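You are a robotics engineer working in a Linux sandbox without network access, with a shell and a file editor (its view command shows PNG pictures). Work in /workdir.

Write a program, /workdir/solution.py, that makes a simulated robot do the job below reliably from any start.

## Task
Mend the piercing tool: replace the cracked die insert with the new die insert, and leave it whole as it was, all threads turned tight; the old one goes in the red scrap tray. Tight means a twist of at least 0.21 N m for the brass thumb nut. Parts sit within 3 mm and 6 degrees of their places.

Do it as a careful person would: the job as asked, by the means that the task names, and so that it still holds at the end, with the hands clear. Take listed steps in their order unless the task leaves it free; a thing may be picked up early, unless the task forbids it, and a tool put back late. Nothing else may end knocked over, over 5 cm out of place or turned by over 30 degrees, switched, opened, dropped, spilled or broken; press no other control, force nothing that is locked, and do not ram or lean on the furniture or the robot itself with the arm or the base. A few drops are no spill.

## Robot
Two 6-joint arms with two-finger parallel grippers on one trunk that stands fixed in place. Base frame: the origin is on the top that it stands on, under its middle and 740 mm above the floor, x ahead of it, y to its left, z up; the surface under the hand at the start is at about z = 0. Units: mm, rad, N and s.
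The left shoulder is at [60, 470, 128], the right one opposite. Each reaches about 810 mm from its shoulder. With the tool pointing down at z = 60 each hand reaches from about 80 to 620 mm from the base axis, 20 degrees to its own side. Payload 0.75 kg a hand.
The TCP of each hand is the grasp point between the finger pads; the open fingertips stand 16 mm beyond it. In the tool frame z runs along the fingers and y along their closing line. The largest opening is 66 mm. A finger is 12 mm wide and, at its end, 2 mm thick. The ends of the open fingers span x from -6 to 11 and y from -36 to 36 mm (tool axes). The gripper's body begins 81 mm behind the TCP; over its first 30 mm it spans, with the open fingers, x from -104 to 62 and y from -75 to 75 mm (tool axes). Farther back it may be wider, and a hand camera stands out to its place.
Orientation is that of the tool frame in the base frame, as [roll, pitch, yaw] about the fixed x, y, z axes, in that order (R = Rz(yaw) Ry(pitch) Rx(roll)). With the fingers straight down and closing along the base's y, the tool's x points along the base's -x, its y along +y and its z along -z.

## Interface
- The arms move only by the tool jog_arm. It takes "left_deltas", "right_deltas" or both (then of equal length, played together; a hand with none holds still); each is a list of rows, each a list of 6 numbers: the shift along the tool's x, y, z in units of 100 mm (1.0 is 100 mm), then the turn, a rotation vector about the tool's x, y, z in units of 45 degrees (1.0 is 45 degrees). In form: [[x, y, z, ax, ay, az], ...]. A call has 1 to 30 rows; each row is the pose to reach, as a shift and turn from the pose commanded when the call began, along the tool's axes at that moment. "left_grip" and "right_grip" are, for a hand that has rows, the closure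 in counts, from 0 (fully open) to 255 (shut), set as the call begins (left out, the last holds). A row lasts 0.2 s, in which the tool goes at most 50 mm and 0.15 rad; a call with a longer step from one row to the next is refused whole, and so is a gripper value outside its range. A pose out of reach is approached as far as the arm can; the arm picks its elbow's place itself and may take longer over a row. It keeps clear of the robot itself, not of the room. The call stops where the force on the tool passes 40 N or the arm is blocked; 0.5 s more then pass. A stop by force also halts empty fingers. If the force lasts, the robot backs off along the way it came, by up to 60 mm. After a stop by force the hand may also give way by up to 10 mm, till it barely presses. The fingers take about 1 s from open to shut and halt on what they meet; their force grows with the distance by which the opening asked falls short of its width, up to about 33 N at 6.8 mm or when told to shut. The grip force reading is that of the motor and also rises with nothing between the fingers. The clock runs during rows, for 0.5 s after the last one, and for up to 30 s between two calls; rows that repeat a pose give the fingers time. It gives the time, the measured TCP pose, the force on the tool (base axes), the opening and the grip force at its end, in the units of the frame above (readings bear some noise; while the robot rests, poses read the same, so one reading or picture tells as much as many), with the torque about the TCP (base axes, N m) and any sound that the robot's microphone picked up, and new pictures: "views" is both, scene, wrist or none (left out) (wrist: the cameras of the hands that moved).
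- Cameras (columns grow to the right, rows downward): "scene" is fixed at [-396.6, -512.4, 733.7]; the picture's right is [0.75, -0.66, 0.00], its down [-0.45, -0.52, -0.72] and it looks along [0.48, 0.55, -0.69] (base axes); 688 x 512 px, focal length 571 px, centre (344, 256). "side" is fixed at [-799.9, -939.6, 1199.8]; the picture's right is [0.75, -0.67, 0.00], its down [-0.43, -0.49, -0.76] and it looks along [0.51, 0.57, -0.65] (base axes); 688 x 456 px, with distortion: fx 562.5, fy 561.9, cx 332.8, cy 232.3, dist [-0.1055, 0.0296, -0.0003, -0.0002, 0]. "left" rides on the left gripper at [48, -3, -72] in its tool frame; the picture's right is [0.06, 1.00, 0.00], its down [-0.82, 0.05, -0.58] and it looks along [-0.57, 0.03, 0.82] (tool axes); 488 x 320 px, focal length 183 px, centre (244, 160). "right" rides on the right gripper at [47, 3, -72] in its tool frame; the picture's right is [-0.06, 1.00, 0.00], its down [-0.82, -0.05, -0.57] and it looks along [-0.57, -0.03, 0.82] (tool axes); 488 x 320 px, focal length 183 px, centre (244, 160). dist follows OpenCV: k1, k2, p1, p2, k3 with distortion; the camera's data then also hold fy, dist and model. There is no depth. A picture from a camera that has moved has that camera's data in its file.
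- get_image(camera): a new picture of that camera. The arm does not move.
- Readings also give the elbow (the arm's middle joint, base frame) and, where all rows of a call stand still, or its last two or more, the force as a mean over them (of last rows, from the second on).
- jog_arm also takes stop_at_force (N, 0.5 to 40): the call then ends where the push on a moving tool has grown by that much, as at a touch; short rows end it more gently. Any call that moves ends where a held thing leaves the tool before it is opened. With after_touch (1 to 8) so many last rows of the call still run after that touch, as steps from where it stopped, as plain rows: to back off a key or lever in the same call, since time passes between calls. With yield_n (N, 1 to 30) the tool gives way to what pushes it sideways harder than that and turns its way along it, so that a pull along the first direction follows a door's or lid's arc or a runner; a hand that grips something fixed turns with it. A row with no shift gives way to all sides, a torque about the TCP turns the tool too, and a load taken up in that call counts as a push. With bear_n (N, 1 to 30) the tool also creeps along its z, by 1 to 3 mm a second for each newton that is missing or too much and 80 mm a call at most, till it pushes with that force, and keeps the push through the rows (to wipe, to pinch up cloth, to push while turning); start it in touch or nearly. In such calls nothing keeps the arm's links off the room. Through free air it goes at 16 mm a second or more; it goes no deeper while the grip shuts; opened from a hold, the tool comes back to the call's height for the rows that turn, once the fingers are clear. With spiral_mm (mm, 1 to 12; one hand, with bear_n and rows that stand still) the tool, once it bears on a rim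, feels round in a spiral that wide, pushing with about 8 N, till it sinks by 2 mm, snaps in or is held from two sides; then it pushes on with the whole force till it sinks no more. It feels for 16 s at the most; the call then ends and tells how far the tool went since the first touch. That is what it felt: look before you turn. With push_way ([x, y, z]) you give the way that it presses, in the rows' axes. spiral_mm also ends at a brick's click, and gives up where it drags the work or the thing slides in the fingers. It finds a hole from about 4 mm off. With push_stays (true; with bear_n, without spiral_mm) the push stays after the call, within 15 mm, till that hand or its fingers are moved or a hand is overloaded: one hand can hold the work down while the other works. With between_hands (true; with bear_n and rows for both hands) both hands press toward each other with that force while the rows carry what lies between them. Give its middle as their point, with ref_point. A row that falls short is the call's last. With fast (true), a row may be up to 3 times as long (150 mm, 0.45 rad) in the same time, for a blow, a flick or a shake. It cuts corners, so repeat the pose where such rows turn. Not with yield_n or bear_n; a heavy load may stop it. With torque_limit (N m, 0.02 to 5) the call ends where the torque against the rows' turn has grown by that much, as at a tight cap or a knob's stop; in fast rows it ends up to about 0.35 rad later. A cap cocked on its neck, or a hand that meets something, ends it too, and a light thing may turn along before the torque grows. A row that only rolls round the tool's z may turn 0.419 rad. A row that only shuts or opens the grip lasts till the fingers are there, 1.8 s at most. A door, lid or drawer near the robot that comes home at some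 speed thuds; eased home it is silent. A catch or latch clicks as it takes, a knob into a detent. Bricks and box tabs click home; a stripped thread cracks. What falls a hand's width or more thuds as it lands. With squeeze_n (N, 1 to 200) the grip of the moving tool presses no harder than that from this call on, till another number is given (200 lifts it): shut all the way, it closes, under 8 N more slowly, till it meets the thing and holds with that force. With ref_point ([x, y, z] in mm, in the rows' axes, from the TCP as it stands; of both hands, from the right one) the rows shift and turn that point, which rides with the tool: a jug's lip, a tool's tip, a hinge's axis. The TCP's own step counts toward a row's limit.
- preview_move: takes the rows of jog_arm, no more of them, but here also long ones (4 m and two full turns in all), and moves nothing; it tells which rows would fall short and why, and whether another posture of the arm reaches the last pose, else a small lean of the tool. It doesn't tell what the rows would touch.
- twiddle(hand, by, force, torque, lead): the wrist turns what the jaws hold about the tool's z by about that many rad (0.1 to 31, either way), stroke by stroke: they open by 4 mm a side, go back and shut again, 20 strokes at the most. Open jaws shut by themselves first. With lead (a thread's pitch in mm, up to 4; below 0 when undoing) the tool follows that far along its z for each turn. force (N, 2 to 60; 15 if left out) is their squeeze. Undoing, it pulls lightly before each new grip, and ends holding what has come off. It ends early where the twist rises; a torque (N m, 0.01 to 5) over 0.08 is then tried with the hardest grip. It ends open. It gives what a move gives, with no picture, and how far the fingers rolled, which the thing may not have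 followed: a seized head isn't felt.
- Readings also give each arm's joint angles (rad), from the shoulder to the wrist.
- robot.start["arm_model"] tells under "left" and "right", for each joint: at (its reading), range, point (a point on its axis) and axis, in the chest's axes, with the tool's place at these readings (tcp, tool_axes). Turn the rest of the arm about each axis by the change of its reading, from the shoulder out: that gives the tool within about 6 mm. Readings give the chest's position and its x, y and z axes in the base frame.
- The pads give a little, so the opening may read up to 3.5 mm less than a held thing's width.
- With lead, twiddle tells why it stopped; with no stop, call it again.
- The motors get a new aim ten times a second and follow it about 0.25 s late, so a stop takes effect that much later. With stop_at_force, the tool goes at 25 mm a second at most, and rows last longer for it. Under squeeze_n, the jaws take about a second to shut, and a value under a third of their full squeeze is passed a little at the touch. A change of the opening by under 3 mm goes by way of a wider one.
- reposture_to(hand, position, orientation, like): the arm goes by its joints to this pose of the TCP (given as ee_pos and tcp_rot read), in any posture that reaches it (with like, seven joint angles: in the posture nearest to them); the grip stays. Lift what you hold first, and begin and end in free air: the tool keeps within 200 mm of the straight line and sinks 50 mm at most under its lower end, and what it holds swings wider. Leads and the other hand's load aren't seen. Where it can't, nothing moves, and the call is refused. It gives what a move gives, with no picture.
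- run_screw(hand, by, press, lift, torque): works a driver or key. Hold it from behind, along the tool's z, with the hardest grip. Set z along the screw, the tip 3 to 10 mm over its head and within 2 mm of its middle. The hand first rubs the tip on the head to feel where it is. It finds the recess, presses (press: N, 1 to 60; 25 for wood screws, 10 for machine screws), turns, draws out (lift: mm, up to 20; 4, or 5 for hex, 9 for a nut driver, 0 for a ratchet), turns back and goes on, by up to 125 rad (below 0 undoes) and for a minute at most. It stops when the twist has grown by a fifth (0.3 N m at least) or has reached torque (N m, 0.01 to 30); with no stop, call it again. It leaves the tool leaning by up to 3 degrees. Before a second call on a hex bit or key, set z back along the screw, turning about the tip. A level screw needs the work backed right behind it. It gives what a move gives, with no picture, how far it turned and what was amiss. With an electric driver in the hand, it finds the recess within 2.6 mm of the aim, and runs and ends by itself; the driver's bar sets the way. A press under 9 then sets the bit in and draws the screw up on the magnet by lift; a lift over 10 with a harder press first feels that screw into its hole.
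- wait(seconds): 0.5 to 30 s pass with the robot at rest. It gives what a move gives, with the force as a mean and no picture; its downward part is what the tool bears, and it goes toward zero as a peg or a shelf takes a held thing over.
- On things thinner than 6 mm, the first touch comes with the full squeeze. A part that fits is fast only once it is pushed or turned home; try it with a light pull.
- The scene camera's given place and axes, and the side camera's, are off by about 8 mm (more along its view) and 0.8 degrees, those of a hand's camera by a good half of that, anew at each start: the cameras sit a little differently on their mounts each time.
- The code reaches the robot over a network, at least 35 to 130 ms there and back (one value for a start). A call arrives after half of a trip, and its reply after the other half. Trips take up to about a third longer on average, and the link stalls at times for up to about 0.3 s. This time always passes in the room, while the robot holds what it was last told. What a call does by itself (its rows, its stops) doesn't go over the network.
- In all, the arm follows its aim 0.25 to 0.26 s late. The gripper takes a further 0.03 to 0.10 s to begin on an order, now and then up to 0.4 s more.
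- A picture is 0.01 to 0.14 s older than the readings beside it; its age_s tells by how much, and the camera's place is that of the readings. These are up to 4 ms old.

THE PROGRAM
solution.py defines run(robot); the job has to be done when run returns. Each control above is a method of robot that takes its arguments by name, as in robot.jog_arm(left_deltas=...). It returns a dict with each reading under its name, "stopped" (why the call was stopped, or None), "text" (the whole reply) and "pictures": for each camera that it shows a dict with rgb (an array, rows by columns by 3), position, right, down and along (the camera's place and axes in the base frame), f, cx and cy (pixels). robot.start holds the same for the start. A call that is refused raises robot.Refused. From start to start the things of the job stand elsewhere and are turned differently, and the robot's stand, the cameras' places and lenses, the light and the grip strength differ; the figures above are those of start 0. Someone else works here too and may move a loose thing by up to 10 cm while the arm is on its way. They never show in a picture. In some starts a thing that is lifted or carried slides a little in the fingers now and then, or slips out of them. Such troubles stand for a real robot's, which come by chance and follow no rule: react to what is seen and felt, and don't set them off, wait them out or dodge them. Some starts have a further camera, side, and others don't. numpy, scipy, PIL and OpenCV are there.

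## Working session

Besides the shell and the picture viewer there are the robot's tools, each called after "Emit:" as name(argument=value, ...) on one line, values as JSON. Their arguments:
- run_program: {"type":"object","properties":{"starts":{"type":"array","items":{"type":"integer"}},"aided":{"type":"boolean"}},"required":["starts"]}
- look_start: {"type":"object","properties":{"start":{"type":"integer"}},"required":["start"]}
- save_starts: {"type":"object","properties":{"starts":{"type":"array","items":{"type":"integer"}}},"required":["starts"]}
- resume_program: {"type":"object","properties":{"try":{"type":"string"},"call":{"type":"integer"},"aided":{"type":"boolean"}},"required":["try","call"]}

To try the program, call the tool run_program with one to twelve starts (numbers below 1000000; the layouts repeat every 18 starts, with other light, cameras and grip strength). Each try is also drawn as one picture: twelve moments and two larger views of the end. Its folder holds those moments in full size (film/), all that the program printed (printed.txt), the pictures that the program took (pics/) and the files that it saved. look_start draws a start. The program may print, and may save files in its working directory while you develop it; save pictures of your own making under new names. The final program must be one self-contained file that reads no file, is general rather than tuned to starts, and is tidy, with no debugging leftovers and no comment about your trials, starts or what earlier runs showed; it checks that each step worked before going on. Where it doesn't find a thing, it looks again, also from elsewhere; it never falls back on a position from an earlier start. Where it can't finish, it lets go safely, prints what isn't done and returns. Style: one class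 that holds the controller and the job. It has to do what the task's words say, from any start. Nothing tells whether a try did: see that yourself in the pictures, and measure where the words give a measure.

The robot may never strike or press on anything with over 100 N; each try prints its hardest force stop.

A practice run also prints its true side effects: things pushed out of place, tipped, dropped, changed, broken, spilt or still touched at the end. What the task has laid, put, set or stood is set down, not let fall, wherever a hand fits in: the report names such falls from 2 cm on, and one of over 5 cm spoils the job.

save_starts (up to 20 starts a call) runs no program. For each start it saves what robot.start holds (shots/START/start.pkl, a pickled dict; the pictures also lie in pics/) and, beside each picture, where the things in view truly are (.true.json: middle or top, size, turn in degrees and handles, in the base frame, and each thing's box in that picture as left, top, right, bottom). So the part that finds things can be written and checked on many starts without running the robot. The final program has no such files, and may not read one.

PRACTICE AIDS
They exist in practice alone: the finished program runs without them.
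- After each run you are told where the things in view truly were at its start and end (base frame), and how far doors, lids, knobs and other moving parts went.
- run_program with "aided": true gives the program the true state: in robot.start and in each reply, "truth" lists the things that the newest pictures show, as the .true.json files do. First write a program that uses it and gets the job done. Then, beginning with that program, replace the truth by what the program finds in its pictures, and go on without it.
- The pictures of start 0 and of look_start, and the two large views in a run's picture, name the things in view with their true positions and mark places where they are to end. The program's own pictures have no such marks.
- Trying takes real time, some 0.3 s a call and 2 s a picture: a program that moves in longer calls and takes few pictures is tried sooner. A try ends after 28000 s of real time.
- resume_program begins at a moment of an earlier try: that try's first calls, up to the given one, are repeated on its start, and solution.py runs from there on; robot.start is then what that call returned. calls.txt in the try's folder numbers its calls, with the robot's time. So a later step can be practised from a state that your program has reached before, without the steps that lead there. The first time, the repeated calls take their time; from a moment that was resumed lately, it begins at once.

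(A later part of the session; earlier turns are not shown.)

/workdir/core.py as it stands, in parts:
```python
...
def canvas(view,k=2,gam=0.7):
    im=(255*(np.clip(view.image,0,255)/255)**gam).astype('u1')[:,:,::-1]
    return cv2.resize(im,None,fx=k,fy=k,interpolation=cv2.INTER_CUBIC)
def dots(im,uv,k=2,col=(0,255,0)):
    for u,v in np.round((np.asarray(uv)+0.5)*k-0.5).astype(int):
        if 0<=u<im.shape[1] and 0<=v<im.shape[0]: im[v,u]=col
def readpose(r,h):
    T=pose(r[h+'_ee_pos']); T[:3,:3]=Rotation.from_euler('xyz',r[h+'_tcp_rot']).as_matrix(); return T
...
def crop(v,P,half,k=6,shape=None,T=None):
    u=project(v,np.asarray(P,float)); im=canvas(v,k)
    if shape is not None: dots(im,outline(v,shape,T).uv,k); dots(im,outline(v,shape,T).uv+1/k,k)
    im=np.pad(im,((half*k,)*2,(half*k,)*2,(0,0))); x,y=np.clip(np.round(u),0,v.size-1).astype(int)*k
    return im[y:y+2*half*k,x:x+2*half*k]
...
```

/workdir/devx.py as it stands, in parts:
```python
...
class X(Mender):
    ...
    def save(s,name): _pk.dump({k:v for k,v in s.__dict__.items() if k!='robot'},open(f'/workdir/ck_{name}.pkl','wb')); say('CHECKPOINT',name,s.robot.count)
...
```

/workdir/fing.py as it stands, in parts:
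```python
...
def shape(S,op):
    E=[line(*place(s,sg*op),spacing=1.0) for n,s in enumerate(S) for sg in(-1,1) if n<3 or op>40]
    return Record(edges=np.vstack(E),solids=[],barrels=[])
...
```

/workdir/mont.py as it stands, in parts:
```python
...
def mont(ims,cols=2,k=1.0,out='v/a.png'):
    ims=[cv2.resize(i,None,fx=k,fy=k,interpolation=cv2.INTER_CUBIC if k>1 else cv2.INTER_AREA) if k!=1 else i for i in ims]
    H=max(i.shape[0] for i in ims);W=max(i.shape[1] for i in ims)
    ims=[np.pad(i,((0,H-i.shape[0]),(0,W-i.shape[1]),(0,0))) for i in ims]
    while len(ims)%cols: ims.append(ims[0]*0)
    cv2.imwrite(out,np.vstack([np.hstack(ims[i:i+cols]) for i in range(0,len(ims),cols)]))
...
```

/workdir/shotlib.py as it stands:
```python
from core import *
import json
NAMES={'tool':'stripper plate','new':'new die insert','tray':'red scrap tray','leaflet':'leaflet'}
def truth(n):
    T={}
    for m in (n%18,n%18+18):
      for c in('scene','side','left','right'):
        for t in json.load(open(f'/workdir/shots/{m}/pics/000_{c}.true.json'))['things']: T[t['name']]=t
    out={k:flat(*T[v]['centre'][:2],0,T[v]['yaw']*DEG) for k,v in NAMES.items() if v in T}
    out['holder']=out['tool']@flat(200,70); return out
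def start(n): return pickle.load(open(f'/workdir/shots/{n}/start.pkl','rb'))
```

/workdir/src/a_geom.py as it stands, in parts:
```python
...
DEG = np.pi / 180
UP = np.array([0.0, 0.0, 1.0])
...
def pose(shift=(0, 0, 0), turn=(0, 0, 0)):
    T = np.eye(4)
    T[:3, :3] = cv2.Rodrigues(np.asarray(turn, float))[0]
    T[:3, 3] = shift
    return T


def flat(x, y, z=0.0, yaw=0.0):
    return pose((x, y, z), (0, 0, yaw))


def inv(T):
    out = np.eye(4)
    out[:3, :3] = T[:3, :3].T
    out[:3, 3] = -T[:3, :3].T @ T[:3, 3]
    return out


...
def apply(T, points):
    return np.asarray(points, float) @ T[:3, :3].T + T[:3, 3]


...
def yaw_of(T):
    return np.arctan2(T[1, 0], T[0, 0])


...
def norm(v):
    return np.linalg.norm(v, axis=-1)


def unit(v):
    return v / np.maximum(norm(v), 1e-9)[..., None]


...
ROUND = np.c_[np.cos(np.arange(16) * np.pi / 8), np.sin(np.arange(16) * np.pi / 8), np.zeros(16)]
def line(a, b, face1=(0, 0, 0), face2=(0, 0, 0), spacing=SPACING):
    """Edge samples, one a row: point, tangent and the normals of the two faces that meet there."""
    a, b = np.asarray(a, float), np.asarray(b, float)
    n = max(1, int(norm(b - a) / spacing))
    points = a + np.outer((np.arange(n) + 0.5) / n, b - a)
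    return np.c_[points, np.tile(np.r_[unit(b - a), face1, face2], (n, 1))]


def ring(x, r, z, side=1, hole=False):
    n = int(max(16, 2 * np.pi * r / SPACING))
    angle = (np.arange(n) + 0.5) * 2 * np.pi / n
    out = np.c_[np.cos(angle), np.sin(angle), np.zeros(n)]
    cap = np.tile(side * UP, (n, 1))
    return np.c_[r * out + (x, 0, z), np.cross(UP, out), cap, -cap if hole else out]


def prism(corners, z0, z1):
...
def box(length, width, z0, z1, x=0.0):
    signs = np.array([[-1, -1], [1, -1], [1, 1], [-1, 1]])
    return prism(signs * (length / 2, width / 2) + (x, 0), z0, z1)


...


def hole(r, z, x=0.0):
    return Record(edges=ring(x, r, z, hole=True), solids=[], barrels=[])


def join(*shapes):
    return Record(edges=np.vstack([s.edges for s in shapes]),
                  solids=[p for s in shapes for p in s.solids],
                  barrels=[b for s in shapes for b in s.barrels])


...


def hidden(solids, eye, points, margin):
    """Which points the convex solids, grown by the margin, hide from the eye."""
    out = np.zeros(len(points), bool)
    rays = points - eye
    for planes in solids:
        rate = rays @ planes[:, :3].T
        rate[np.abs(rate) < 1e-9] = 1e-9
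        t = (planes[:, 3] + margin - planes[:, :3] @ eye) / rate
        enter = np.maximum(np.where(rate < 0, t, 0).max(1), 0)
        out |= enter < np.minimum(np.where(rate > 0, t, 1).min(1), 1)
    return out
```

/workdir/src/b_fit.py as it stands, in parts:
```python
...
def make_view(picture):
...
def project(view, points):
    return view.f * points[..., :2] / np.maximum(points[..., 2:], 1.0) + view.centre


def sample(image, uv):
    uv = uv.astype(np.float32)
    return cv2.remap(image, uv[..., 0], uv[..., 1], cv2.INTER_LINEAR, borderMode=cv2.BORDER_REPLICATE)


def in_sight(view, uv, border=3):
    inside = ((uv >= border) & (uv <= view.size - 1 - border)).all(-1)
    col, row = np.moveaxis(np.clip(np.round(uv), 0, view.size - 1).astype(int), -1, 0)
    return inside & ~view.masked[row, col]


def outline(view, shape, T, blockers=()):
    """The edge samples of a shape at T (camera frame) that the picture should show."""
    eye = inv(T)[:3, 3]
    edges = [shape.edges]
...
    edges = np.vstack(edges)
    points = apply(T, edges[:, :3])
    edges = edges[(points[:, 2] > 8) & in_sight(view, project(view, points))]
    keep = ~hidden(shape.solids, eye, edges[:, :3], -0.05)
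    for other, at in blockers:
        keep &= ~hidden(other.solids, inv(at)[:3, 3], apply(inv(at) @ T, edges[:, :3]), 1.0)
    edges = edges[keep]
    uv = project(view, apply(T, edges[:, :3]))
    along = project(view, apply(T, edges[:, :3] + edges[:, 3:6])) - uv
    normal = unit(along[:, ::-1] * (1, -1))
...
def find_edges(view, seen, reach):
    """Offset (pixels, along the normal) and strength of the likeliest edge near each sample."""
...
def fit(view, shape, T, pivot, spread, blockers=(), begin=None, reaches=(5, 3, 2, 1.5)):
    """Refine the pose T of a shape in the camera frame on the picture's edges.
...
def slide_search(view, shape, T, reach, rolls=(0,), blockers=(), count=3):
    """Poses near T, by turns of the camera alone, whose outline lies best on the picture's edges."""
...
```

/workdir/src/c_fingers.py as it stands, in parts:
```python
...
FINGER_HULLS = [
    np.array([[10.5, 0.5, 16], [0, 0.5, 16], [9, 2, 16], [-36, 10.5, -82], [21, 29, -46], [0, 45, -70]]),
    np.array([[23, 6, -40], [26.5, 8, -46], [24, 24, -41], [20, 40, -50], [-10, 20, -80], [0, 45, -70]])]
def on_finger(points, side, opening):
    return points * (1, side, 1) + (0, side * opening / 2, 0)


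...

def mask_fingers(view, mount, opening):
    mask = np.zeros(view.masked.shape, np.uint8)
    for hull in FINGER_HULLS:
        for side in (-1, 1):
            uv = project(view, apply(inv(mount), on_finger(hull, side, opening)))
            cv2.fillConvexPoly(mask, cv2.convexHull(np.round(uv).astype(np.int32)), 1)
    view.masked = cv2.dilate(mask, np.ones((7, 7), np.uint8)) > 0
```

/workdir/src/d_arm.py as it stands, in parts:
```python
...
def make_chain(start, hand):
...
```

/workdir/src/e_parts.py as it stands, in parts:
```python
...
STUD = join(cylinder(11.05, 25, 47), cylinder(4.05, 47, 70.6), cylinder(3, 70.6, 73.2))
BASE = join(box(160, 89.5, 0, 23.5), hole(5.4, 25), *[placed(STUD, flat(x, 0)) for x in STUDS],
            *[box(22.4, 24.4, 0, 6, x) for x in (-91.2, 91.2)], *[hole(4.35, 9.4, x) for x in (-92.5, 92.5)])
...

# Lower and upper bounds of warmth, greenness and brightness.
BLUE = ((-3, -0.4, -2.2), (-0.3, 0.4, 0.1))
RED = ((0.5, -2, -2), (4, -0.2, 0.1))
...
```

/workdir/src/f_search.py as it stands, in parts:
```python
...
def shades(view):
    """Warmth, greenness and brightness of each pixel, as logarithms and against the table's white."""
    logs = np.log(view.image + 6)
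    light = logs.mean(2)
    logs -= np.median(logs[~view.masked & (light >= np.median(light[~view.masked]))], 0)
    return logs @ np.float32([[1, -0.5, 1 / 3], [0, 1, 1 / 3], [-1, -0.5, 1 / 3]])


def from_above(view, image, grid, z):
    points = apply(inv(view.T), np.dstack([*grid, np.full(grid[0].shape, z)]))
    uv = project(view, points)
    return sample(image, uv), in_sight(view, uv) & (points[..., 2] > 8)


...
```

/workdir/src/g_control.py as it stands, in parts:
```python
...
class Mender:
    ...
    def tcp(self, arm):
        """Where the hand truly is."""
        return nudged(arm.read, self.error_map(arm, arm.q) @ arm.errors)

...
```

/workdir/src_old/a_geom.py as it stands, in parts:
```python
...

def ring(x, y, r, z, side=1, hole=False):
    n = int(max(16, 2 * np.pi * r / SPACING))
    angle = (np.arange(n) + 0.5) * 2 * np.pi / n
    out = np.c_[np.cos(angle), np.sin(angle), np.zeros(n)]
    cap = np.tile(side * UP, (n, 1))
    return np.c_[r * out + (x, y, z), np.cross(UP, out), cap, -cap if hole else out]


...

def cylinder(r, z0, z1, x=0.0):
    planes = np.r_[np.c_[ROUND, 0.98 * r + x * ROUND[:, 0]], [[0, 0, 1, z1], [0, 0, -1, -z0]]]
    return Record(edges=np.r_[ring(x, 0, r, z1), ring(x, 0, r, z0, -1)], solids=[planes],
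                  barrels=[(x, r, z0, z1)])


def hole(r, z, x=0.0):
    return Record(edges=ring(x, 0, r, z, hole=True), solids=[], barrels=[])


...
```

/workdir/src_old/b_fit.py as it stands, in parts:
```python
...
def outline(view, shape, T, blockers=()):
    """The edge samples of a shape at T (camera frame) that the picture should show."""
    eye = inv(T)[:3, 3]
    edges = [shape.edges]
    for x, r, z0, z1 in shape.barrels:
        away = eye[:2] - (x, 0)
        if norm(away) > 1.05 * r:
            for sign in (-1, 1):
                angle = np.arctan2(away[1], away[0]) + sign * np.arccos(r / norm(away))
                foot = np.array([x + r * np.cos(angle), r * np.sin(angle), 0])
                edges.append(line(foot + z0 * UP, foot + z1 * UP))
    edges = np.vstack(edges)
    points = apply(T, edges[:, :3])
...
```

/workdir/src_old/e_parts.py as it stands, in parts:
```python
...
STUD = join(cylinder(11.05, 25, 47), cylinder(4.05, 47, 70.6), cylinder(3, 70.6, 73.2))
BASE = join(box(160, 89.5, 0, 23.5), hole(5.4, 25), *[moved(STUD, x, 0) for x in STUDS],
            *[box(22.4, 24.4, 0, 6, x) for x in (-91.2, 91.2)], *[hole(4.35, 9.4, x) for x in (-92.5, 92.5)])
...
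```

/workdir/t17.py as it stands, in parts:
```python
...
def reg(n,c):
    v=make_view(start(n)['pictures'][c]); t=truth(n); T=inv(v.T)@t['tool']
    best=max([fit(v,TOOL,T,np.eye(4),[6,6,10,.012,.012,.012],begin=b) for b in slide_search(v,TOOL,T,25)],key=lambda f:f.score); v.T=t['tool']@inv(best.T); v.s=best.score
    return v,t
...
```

```bash
cd /workdir && cp -r src src_old && python3 - <<'E'
import re
s=open('src/a_geom.py').read()
s=s.replace('''def cylinder(r, z0, z1, x=0.0):
    planes = np.r_[np.c_[ROUND, 0.98 * r + x * ROUND[:, 0]], [[0, 0, 1, z1], [0, 0, -1, -z0]]]
    return Record(edges=np.r_[ring(x, 0, r, z1), ring(x, 0, r, z0, -1)], solids=[planes],
                  barrels=[(x, r, z0, z1)])
''','''def cylinder(r, z0, z1):
    planes = np.r_[np.c_[ROUND, np.full(len(ROUND), 0.98 * r)], [[0, 0, 1, z1], [0, 0, -1, -z0]]]
    return Record(edges=np.r_[ring(0, r, z1), ring(0, r, z0, -1)], solids=[planes], barrels=[(z0 * UP, z1 * UP, r)])
''')
s=s.replace("def ring(x, y, r, z,","def ring(x, r, z,").replace("r * out + (x, y, z)","r * out + (x, 0, z)").replace("ring(x, 0, r, z, hole=True)","ring(x, r, z, hole=True)")
a=s.index("def moved("); b=s.index("def hidden(")
s=s[:a]+'''def placed(shape, T):
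    R, shift = T[:3, :3], T[:3, 3]
    return Record(edges=shape.edges @ np.kron(np.eye(4), R.T) + np.r_[shift, np.zeros(9)],
                  solids=[np.c_[p[:, :3] @ R.T, p[:, 3] + p[:, :3] @ R.T @ shift] for p in shape.solids],
                  barrels=[(*apply(T, (a, b)), r) for a, b, r in shape.barrels])


'''+s[b:]
open('src/a_geom.py','w').write(s)
s=open('src/b_fit.py').read()
a=s.index("    for x, r, z0, z1 in shape.barrels:"); b=s.index("    edges = np.vstack(edges)\n")
s=s[:a]+'''    for a, b, r in shape.barrels:
        side = np.cross(unit(b - a), eye - a)
        near = r / max(norm(side), r)
        if near < 0.95:
            toward, across = r * near * unit(np.cross(side, b - a)), r * np.sqrt(1 - near ** 2) * unit(side)
            edges += [line(a + toward + sign * across, b + toward + sign * across) for sign in (-1, 1)]
'''+s[b:]
open('src/b_fit.py','w').write(s)
s=open('src/e_parts.py').read().replace("moved(STUD, x, 0)","placed(STUD, flat(x, 0))")
open('src/e_parts.py','w').write(s)
E
cat >> core.py <<'E'
def moved(sh,x,z): return placed(sh,flat(x,0,z))
E
cat > t18.py <<'E'
from t17 import *
from scipy.optimize import least_squares
V=[reg(n,c)[0] for n in range(36) for c in ('scene',) if n%18!=16]; V=[v for v in V if v.s>.6]; print(len(V))
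def build(p): return join(cylinder(p[0],0,p[1]),placed(cylinder(p[2],30,400),pose((p[3],0,75),(0,-p[4],0))))
p=np.array([46,38,16,0,.3])
for reach in (5,4,3,2,2):
    R=[]
    for v in V:
        o=outline(v,build(p),inv(v.T),[(cylinder(38,0,70),inv(v.T)@flat(0,0,0))][:0]); off,st=find_edges(v,o,reach); R.append((o.uv+off[:,None]*o.normal,np.clip((st-2.5)/12,0,1)*o.weight))
    def res(p):
        out=[]; sh=build(p)
        for v,(uv,w) in zip(V,R):
            o=outline(v,sh,inv(v.T)); _,i=cKDTree(o.uv).query(uv); out.append(w*((uv-o.uv[i])*o.normal[i]).sum(1)*np.sign(o.normal[i]@(1,.37)))
        return np.concatenate(out)
    p=least_squares(res,p,loss='cauchy',f_scale=.3*reach,x_scale=[1,1,1,1,.01],diff_step=None,max_nfev=4).x; print(p)
ims=[]
for v in V[:12]:
    ims.append(crop(v,apply(inv(v.T),(0,0,50)),50,2,build(p),inv(v.T)))
mont(ims,6)
E
python3 t18.py
```

```text
34
[48.61 43.39 15.98  4.25  0.32]
[49.53 44.72 15.95  5.31  0.32]
[49.87 44.75 15.93  5.33  0.32]
[49.95 44.74 15.9   5.34  0.32]
[49.97 44.73 15.9   5.34  0.32]
```

View /workdir/v/a.png

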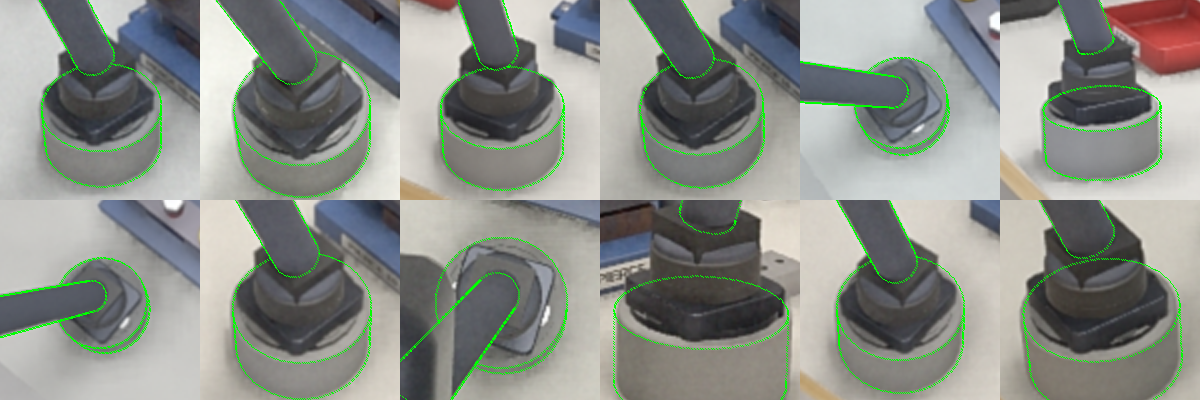

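```bash
cd /workdir
cat >> src/d_arm.py <<'E'
# ---------------------------------------------------------------- the robot's body as balls (x, y, z, radius)

def rod(a, b, count):
    return np.linspace(a, b, count)


GRIPPER = np.r_[rod((0, -50, -101, 28), (0, 50, -101, 28), 5), rod((42, 0, -90, 22), (-85, 0, -104, 24), 6),
                rod((0, 0, -135, 45), (0, 0, -200, 40), 3)]
FINGER = np.r_[rod((5, 0, 11, 5), (3, 4, -12, 10), 4), rod((1, 9, -26, 15), (-5, 21, -65, 26), 3)]
MAST = join(cylinder(50, 0, 44.8), placed(cylinder(16, 15, 520), pose((0, 0, 91), (0, -0.32, 0))))
MAST.solids += cylinder(34, 45, 102).solids
ARM_FOOT = [cylinder(108, 0, 20), cylinder(62, 20, 90), cylinder(50, 90, 155)]


def hand_balls(opening):
    return np.r_[GRIPPER, *[np.c_[on_finger(FINGER[:, :3], side, opening), FINGER[:, 3]] for side in (-1, 1)]]


def posture(chain, poses, balls):
    """For many hand poses at once: the balls of hand and arm, the elbow, and the reach to spare."""
    shoulder = chain.points[1]
    upper, fore, hand = norm(np.diff([*chain.points[[1, 2, 4]], chain.tcp[:3, 3]], axis=0))
    wrist = poses[:, :3, 3] - hand * poses[:, :3, 2]
    span = norm(wrist - shoulder)
    out = unit((wrist - shoulder) * (1, 1, 0))
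    rise = np.arcsin((wrist - shoulder)[:, 2] / span) + np.arccos(
        np.clip((upper ** 2 + span ** 2 - fore ** 2) / (2 * upper * span), -1, 1))
    elbow, knee = (shoulder + upper * (np.cos(a)[:, None] * out + np.outer(np.sin(a), UP)) for a in (rise, rise + 0.2))
    links = np.r_[rod(shoulder, knee, 11)[1:], rod(elbow, wrist, 9)[:-1]].swapaxes(0, 1)
    centres = np.hstack([balls[:, :3] @ poses[:, :3, :3].swapaxes(1, 2) + poses[:, None, :3, 3], links])
    bend = np.arccos((unit(wrist - elbow) * poses[:, :3, 2]).sum(1))
    return Record(centres=centres, radii=np.r_[balls[:, 3], [26] * 10, 48, [32] * 7], elbow=elbow,
                  spare=np.minimum(upper + fore - span, 100 * (chain.limits[4, 1] - bend)))


E
sed -i 's/return np.r_\[GRIPPER, \*\[np.c_\[on_finger(FINGER\[:, :3\], side, opening), FINGER\[:, 3\]\] for side in (-1, 1)\]\]/return np.vstack([GRIPPER] + [np.c_[on_finger(FINGER[:, :3], side, opening), FINGER[:, 3]] for side in (-1, 1)])/' src/d_arm.py
cat > t19.py <<'E'
from t17 import *
ims=[]
for n,c in ((2,'scene'),(17,'scene'),(9,'scene'),(16,'scene')):
    v,t=reg(n,c); s=start(n); im=canvas(v,1,0.55)
    for h in ('left','right'):
        ch=make_chain(s,h); P=posture(ch,readpose(s,h)[None],hand_balls(66)); c3=apply(inv(v.T),P.centres[0]); print(P.elbow,s[h+'_elbow'],P.spare)
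        for u,z,r in zip(project(v,c3),c3[:,2],P.radii): cv2.circle(im,tuple(int(x) for x in u.round()),int(v.f*r/z),(0,255,0),1)
        for sh in ARM_FOOT: dots(im,project(v,apply(inv(v.T)@flat(*ch.points[1,:2]),sh.edges[:,:3])),1,(0,255,255))
    ims.append(im)
mont(ims,2,0.9)
E
python3 t19.py
```

```text
[[197.92 270.62 314.54]] [198.1, 269.9, 314.0] [3.38]
[[  88.72 -437.06  430.72]] [88.8, -436.9, 431.3] [35.22]
[[166.5  328.35 377.27]] [167.1, 328.0, 377.1] [39.53]
[[  99.55 -424.15  427.87]] [99.9, -423.9, 428.0] [43.87]
[[176.56 310.35 361.37]] [177.0, 310.0, 362.1] [26.91]
[[ 131.81 -383.01  412.33]] [131.8, -382.8, 412.1] [37.79]
[[161.24 337.19 384.22]] [160.9, 337.0, 383.9] [42.05]
[[ 138.16 -373.93  407.69]] [138.1, -373.9, 408.0] [43.21]
```

View /workdir/v/a.png

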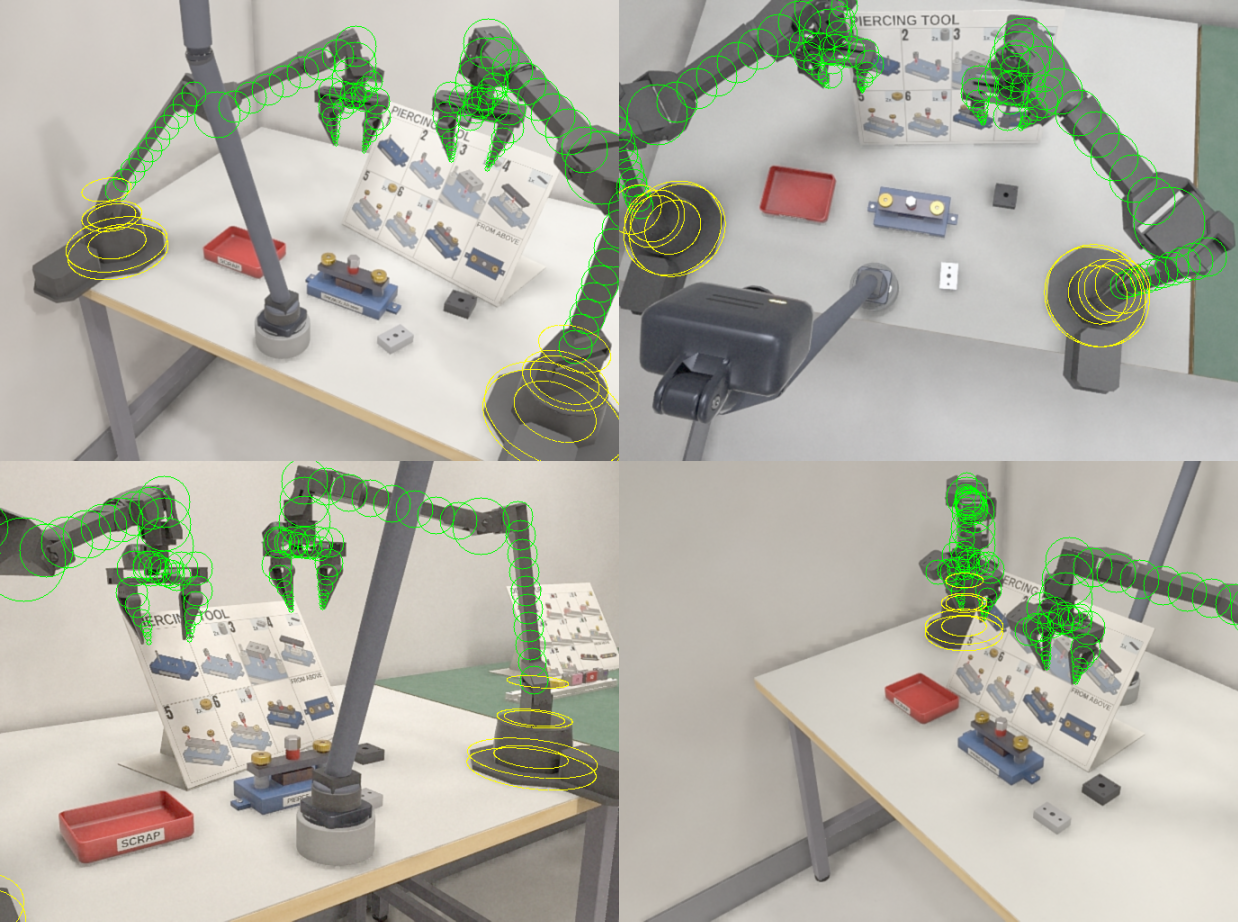

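```bash
cd /workdir && python3 - <<'E'
s=open('src/d_arm.py').read()
s=s.replace("ARM_FOOT = [cylinder(108, 0, 20), cylinder(62, 20, 90), cylinder(50, 90, 155)]","ARM_FOOT = [cylinder(107, 0, 20), cylinder(60, 20, 90), cylinder(48, 90, 155), box(130, 74, 0, 45, -135)]")
s=s.replace('''MAST = join(cylinder(50, 0, 44.8), placed(cylinder(16, 15, 520), pose((0, 0, 91), (0, -0.32, 0))))
MAST.solids += cylinder(34, 45, 102).solids
''','''MAST = [cylinder(50, 0, 44.8), placed(cylinder(16, 15, 420), pose((0, 0, 91), (0, -0.32, 0))), cylinder(34, 45, 102)]
''')
open('src/d_arm.py','w').write(s)
s=open('src/b_fit.py').read()
s=s.replace('''def outline(view''','''def cover(view, points):
    """Leave the patch that these points (camera frame) span out of all fitting."""
    uv = np.clip(project(view, points[points[:, 2] > 0]), -5000, 5000)
    if len(uv):
        hull = cv2.convexHull(np.round(uv).astype(np.int32))
        cv2.fillConvexPoly(view.masked.view(np.uint8), hull, 1)
        cv2.polylines(view.masked.view(np.uint8), [hull], True, 1, 6)


def outline(view''')
s+='''def register(view, shape, T, pivot, spread, blockers=(), reach=40):
    """Like fit, for a camera whose aim may be off by many pixels."""
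    found = fit(view, shape, T, pivot, spread, blockers)
    if found.score < 0.75:
        for begin in slide_search(view, shape, T, reach, np.arange(-2, 3) * reach / 700, blockers):
            other = fit(view, shape, T, pivot, spread, blockers, begin, (8, 6, 4, 3, 2, 1.5))
            found = max(found, other, key=lambda one: one.score)
    return found


'''
open('src/b_fit.py','w').write(s)
s=open('src/c_fingers.py').read()
a=s.index("def mask_fingers")
s=s[:a]+'''def mask_fingers(view, mount, opening):
    for hull in FINGER_HULLS:
        for side in (-1, 1):
            cover(view, apply(inv(mount), on_finger(hull, side, opening)))


'''
open('src/c_fingers.py','w').write(s)
s=open('src/e_parts.py').read()
s=s.replace('''
# Lower and upper''','''
# The leaflet leans on a stand; it is ruled into eight panels, each with a blue drawing.
SHEET = pose((0, -96, 2), (1.107, 0, 0))
DRAWINGS = np.array([(-144, 203), (-44, 185), (55, 163), (157, 176), (-150, 40), (-49, 40), (53, 68), (154, 66)])
LEAFLET = placed(prism([(-96, -1), (96, -1), (37, 264)], -210, 210), flat(0, 0, 0, np.pi / 2) @ pose(turn=(np.pi / 2, 0, 0)))
LEAFLET.edges = placed(Record(solids=[], barrels=[], edges=np.vstack(
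    [line((x, 7, 0), (x, 272, 0), spacing=4) for x in (-210, -101, 0, 101, 210)]
    + [line((-205, y, 0), (205, y, 0), spacing=4) for y in (0, 139, 271, 297)])), SHEET).edges

# Lower and upper''')
s=s.replace("RED = (","PALE_BLUE = ((-3, -0.25, -2.2), (-0.14, 0.2, 0.1))\nRED = (")
open('src/e_parts.py','w').write(s)
s=open('src/f_search.py').read()
s+='''def search_leaflet(views, cell=10, radius=750):
    """The pose in which the leaflet's drawings best explain the blue in all views, and how well they do."""
    spots = np.mgrid[-200:201:20, 10:291:20, 0:1].reshape(3, -1).T
    inked = norm((spots[:, None, :2] - DRAWINGS) / (42, 20)).min(1)
    weights = (inked < 0.9) / (inked < 0.9).sum() - (inked > 1.6) / (inked > 1.6).sum()
    spots, weights = apply(SHEET, spots[weights != 0]), weights[weights != 0]
    pad, span = 240 // cell, 2 * radius // cell + 1
    steps = (np.arange(span + 2 * pad) - pad) * cell - radius
    blue = dict.fromkeys(spots[:, 2], 0)
    for view in views:
        mask = cv2.GaussianBlur(np.float32(cv2.inRange(shades(view), *PALE_BLUE) > 0), (0, 0), 1.5)
        for z in blue:
            blue[z] = blue[z] + np.multiply(*from_above(view, mask, np.meshgrid(steps, steps), z))
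    best = Record(merit=0.0, T=None)
    for yaw in np.arange(0, 360, 4) * DEG:
        cells = (apply(flat(0, 0, 0, yaw), spots)[:, :2] / cell).round().astype(int) + pad
        total = sum(np.float32(weight) * blue[z][row:row + span, col:col + span]
                    for (col, row), z, weight in zip(cells, spots[:, 2], weights))
        row, col = np.unravel_index(total.argmax(), total.shape)
        if total[row, col] > best.merit:
            best = Record(merit=total[row, col], T=flat(steps[col + pad], steps[row + pad], 0, yaw))
    return best


'''
open('src/f_search.py','w').write(s)
E
cat > t20.py <<'E'
from t17 import *
import time,sys
from multiprocessing import Pool
cv2.setNumThreads(1)
def prep(s,c):
    v=make_view(s['pictures'][c]); sc=0
    for h in ('left','right'):
        ch=make_chain(s,h); P=posture(ch,readpose(s,h)[None],hand_balls(66))
        if h==c: mask_fingers(v,inv(readpose(s,h))@v.T,66); continue
        for p,r in zip(apply(inv(v.T),P.centres[0]),P.radii):
            if p[2]>r: cover(v,p+r*ROUND)
    if c in('scene','side'):
        f=register(v,join(*MAST),inv(v.T),np.eye(4),[6,6,10,.012,.012,.012],reach=25); sc=f.score
        if f.score>.5 and f.support>60: v.T=inv(f.T)
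    for sh in MAST+[placed(a,flat(60,y)) for a in ARM_FOOT for y in(-470,470)]: cover(v,apply(inv(v.T),sh.edges[::4,:3]))
    v.sc=sc; return v
def job(n):
    s=start(n); t=truth(n); V={c:prep(s,c) for c in s['pictures']}; o='%2d mast %.2f %.2f'%(n,V['scene'].sc,V['side'].sc)
    for cs in (['scene'],['side'],['left','right'],['scene','left','right']):
        t0=time.time(); b=search_leaflet([V[c] for c in cs]); ref=t.get('leaflet',np.eye(4))
        e=lambda T:'%4.0f %4.0f %4.0f'%(*(inv(ref)@T)[:2,3],yaw_of(inv(ref)@T)/DEG)
        o+=' | %.2f '%b.merit+(e(b.T) if b.T is not None else '-')
    v=V['scene']; T=inv(v.T)@b.T; f=fit(v,LEAFLET,T,T,[15,15,4,.01,.01,.08],reaches=(8,6,4,3,2)); o+=' fit %.2f %3d '%(f.score,f.support)+e(v.T@f.T)
    return o+' %.1fs\n'%(time.time()-t0)
if __name__=='__main__': print(''.join(Pool(2).map(job,range(36))))
E
OMP_NUM_THREADS=1 python3 t20.py
```

```text
 0 mast 0.79 0.83 | 0.43    3    3    3 | 0.30    3    3    3 | 0.42   10   16   -5 | 0.77   -9   10   -1 fit 0.73 132   -2    2    1 0.7s
 1 mast 0.76 0.85 | 0.34  280  650 -112 | 0.31 -180   10  100 | 0.24  750  150    0 | 0.34  280  650 -112 fit 0.10  11  280  650 -111 0.5s
 2 mast 0.83 0.88 | 0.56   -1   14    2 | 0.43   11    7   -2 | 0.61   -8    2    2 | 1.08   -8    2    2 fit 0.69 162   -2    4    1 0.7s
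 3 mast 0.77 0.78 | 0.53    0    6    0 | 0.33  -10   -4    4 | 0.57   10    6   -4 | 1.10    0    6    0 fit 0.80 187    2   -0   -0 0.7s
 4 mast 0.81 0.77 | 0.38 -618 -458  -12 | 0.56   12    3   -0 | 0.60  -10   -2   -0 | 0.91    0   -4   -0 fit 0.69 118    1   -3    1 0.7s
 5 mast 0.80 0.71 | 0.38   -3   10    1 | 0.44   -4    0    1 | 0.44    6   -1   -3 | 0.77    6   -1   -3 fit 0.72 122   10   -7   -1 0.7s
 6 mast 0.80 0.74 | 0.42 -531 -521   17 | 0.53    1    3    1 | 0.58   -2   -7    1 | 0.82   -2   -7    1 fit 0.51  70    2    1    0 0.5s
 7 mast 0.78 0.81 | 0.49   -6    5    3 | 0.31  232 -122   19 | 0.55   -6    5   -1 | 1.01   -6    5   -1 fit 0.76 178   -1   -4    1 0.6s
 8 mast 0.57 0.76 | 0.37 -386 -348   32 | 0.50    3   10   -0 | 0.64   22    3   -0 | 0.96   22    3   -0 fit 0.41  84   16    4   -0 0.8s
 9 mast 0.78 0.77 | 0.56  -18  -12    6 | 0.39 -905 -277  -22 | 0.52   10   12   -2 | 1.04   10   12   -2 fit 0.68 173   -5   -3   -0 0.8s
10 mast 0.75 0.81 | 0.41   -9    7    2 | 0.31   65 -253    6 | 0.51   22    5    2 | 0.82   13    3    2 fit 0.54  89   11    2    1 0.7s
11 mast 0.77 0.85 | 0.54   10   -7   -3 | 0.39  156 -132   17 | 0.41  -12   -1    1 | 0.92   -2    1   -3 fit 0.65 169  -13    5   -0 0.7s
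12 mast 0.76 0.73 | 0.57    2   10    2 | 0.46   -8    9    2 | 0.62    3    0    2 | 1.17    3    0    2 fit 0.73 224   13   -6   -0 0.6s
13 mast 0.79 0.83 | 0.42   -3   -3    3 | 0.39   -3 -964   79 | 0.47   -2   17   -5 | 0.84   -3    7   -1 fit 0.69 161   -2   -2    1 0.5s
14 mast 0.77 0.84 | 0.63    8    0    1 | 0.38   -1    2    1 | 0.44   16  -12   -7 | 0.99    8    0    1 fit 0.78 181    9   -1   -1 0.8s
15 mast 0.80 0.79 | 0.49 -200   40  104 | 0.39 -200   50  100 | 0.22  750  240  -12 | 0.49 -200   40  104 fit 0.64 150 -203   46  101 0.6s
16 mast 0.69 0.60 | 0.34  171 -142   -4 | 0.38  111 -150   -4 | 0.51  -33 -245 -172 | 0.65  -42 -235  176 fit 0.28  11  -37 -240  174 0.7s
17 mast 0.72 0.71 | 0.36 -481 -468  -16 | 0.52  459 -207   16 | 0.46   -1    6   -4 | 0.70    7   -5   -8 fit 0.61 113    5   -1   -3 0.6s
18 mast 0.79 0.83 | 0.43   -9   10   -1 | 0.36   -9   10   -1 | 0.42 -169  191  -21 | 0.76    3    3    3 fit 0.74 150    1    1    1 0.6s
19 mast 0.78 0.84 | 0.35  110 -730  104 | 0.43 -200    0   96 | 0.20  750  -30   -4 | 0.35  110 -730  104 fit 0.09   2  103 -731  103 0.6s
20 mast 0.78 0.81 | 0.58  -11   12    2 | 0.49   -1   14   -2 | 0.46  -11   12   -2 | 0.98  -11   12   -2 fit 0.67 198   -5   -2    1 0.7s
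21 mast 0.82 0.82 | 0.55  -10    6    4 | 0.59    0    6    4 | 0.43  124  112  -20 | 0.84  -10    6    0 fit 0.80 196   -3   -3    1 0.8s
22 mast 0.75 0.82 | 0.54   12    3   -0 | 0.50    2    6   -0 | 0.47    0   -4   -0 | 0.95    0   -4   -0 fit 0.72 177   15   -4   -2 0.6s
23 mast 0.73 0.88 | 0.56    6   -1   -3 | 0.42   58 -206   -3 | 0.45  -13  242  -27 | 0.98    6   -1   -3 fit 0.72 202   -3    6    1 0.8s
24 mast 0.76 0.80 | 0.61   10    1    1 | 0.36 -195  223  -27 | 0.69    8   -9    1 | 1.12   -2   -7    1 fit 0.74 184    2   -4   -1 0.8s
25 mast 0.83 0.83 | 0.53  -18   11    3 | 0.38    4    7   -1 | 0.47   14   10   -5 | 0.90  -18   11   -1 fit 0.79 185   -8   -6    1 0.6s
26 mast 0.75 0.79 | 0.56  -22   -3    4 | 0.32 -963 -244  164 | 0.50   10   -3   -0 | 1.01  -10    3    4 fit 0.57 148  -20   -9    1 0.7s
27 mast 0.82 0.73 | 0.39 -223 -254  170 | 0.53   10   12   -2 | 0.64   10   12   -2 | 0.87  -12    8   -2 fit 0.64 130   -5    5    0 0.8s
28 mast 0.86 0.81 | 0.31   43 -394 -150 | 0.35  -19    4    2 | 0.50   16   -7   -2 | 0.77   13    3    2 fit 0.45  74   13    0    1 0.8s
29 mast 0.75 0.75 | 0.56  -16   18    1 | 0.36  870 -451 -179 | 0.58  -12   -1    1 | 1.05   19   -5   -3 fit 0.69 179   12   -5   -0 0.8s
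30 mast 0.80 0.79 | 0.42    3    0    2 | 0.59    3    0    2 | 0.54   -7   -1    2 | 0.93    3    0    2 fit 0.76 112    1    2   -0 0.7s
31 mast 0.80 0.75 | 0.36   -3    7   -1 | 0.51   -3   -3    3 | 0.35  -13    8   -1 | 0.66  -13    8   -1 fit 0.70 116    6   -1    0 0.8s
32 mast 0.76 0.82 | 0.57    8    0    1 | 0.35 -958 -362   -3 | 0.40   -4   -7   -3 | 0.91   16  -12   -7 fit 0.81 196   11   -4   -2 0.5s
33 mast 0.71 0.89 | 0.27  160  -50  -96 | 0.35 -710 -600 -136 | 0.33  750  160  -20 | 0.33  750  160  -20 fit 0.14  13  755  162  -19 0.8s
34 mast 0.57 0.65 | 0.36  162 -132    4 | 0.48  -14   -6    4 | 0.51  -42 -215  172 | 0.54  -42 -215  172 fit 0.27  16  -45 -214  173 0.7s
35 mast 0.78 0.91 | 0.55   -3   -4    4 | 0.47    9    5   -4 | 0.53   -1    6   -4 | 1.00   -3   -4   -4 fit 0.82 186    9   -0   -2 0.7s
```

```bash
cd /workdir && cat > t21.py <<'E'
from t20 import *
S=[]
u,w=np.meshgrid(np.arange(-220,221,2.),np.arange(310,-11,-2.))
for n in range(36):
    t=truth(n)
    if 'leaflet' not in t: continue
    v,_=reg(n,'scene'); v.masked=prep(start(n),'scene').masked
    P=apply(t['leaflet']@SHEET,np.dstack([u,w,0*u])); uv=project(v,apply(inv(v.T),P)); a=sample(shades(v),uv); ok=in_sight(v,uv); a[~ok]=np.nan
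    a-=np.nanpercentile(a[10:-10,10:-10].reshape(-1,3),65,axis=0); S.append(a)
M=np.nanmedian(S,0); np.save('leaf.npy',M)
ims=[cv2.cvtColor(cv2.resize(np.clip(200+k*M[...,c],0,255).astype('u1'),None,fx=3,fy=3),8) for c,k in((2,140),(0,200))]
for im in ims:
    for x in range(-200,201,50):
        for y in range(0,301,50): cv2.circle(im,(int((x+220)*1.5+1),int((310-y)*1.5+1)),1,(0,0,255),-1)
mont(ims,2)
for x,y in DRAWINGS: print(x,y,M[(310-y)//2-3:(310-y)//2+4,(x+220)//2-10:(x+220)//2+11].mean((0,1)))
E
python3 t21.py 2>&1 | grep -v Warn
```

```text
-144 203 [-0.62 -0.07 -1.05]
-44 185 [-0.26 -0.03 -0.45]
55 163 [-0.3  -0.03 -0.44]
157 176 [-0.18 -0.02 -0.43]
-150 40 [-0.18 -0.02 -0.55]
-49 40 [-0.18 -0.02 -0.45]
53 68 [-0.37 -0.05 -0.93]
154 66 [-0.03 -0.03 -0.99]
```

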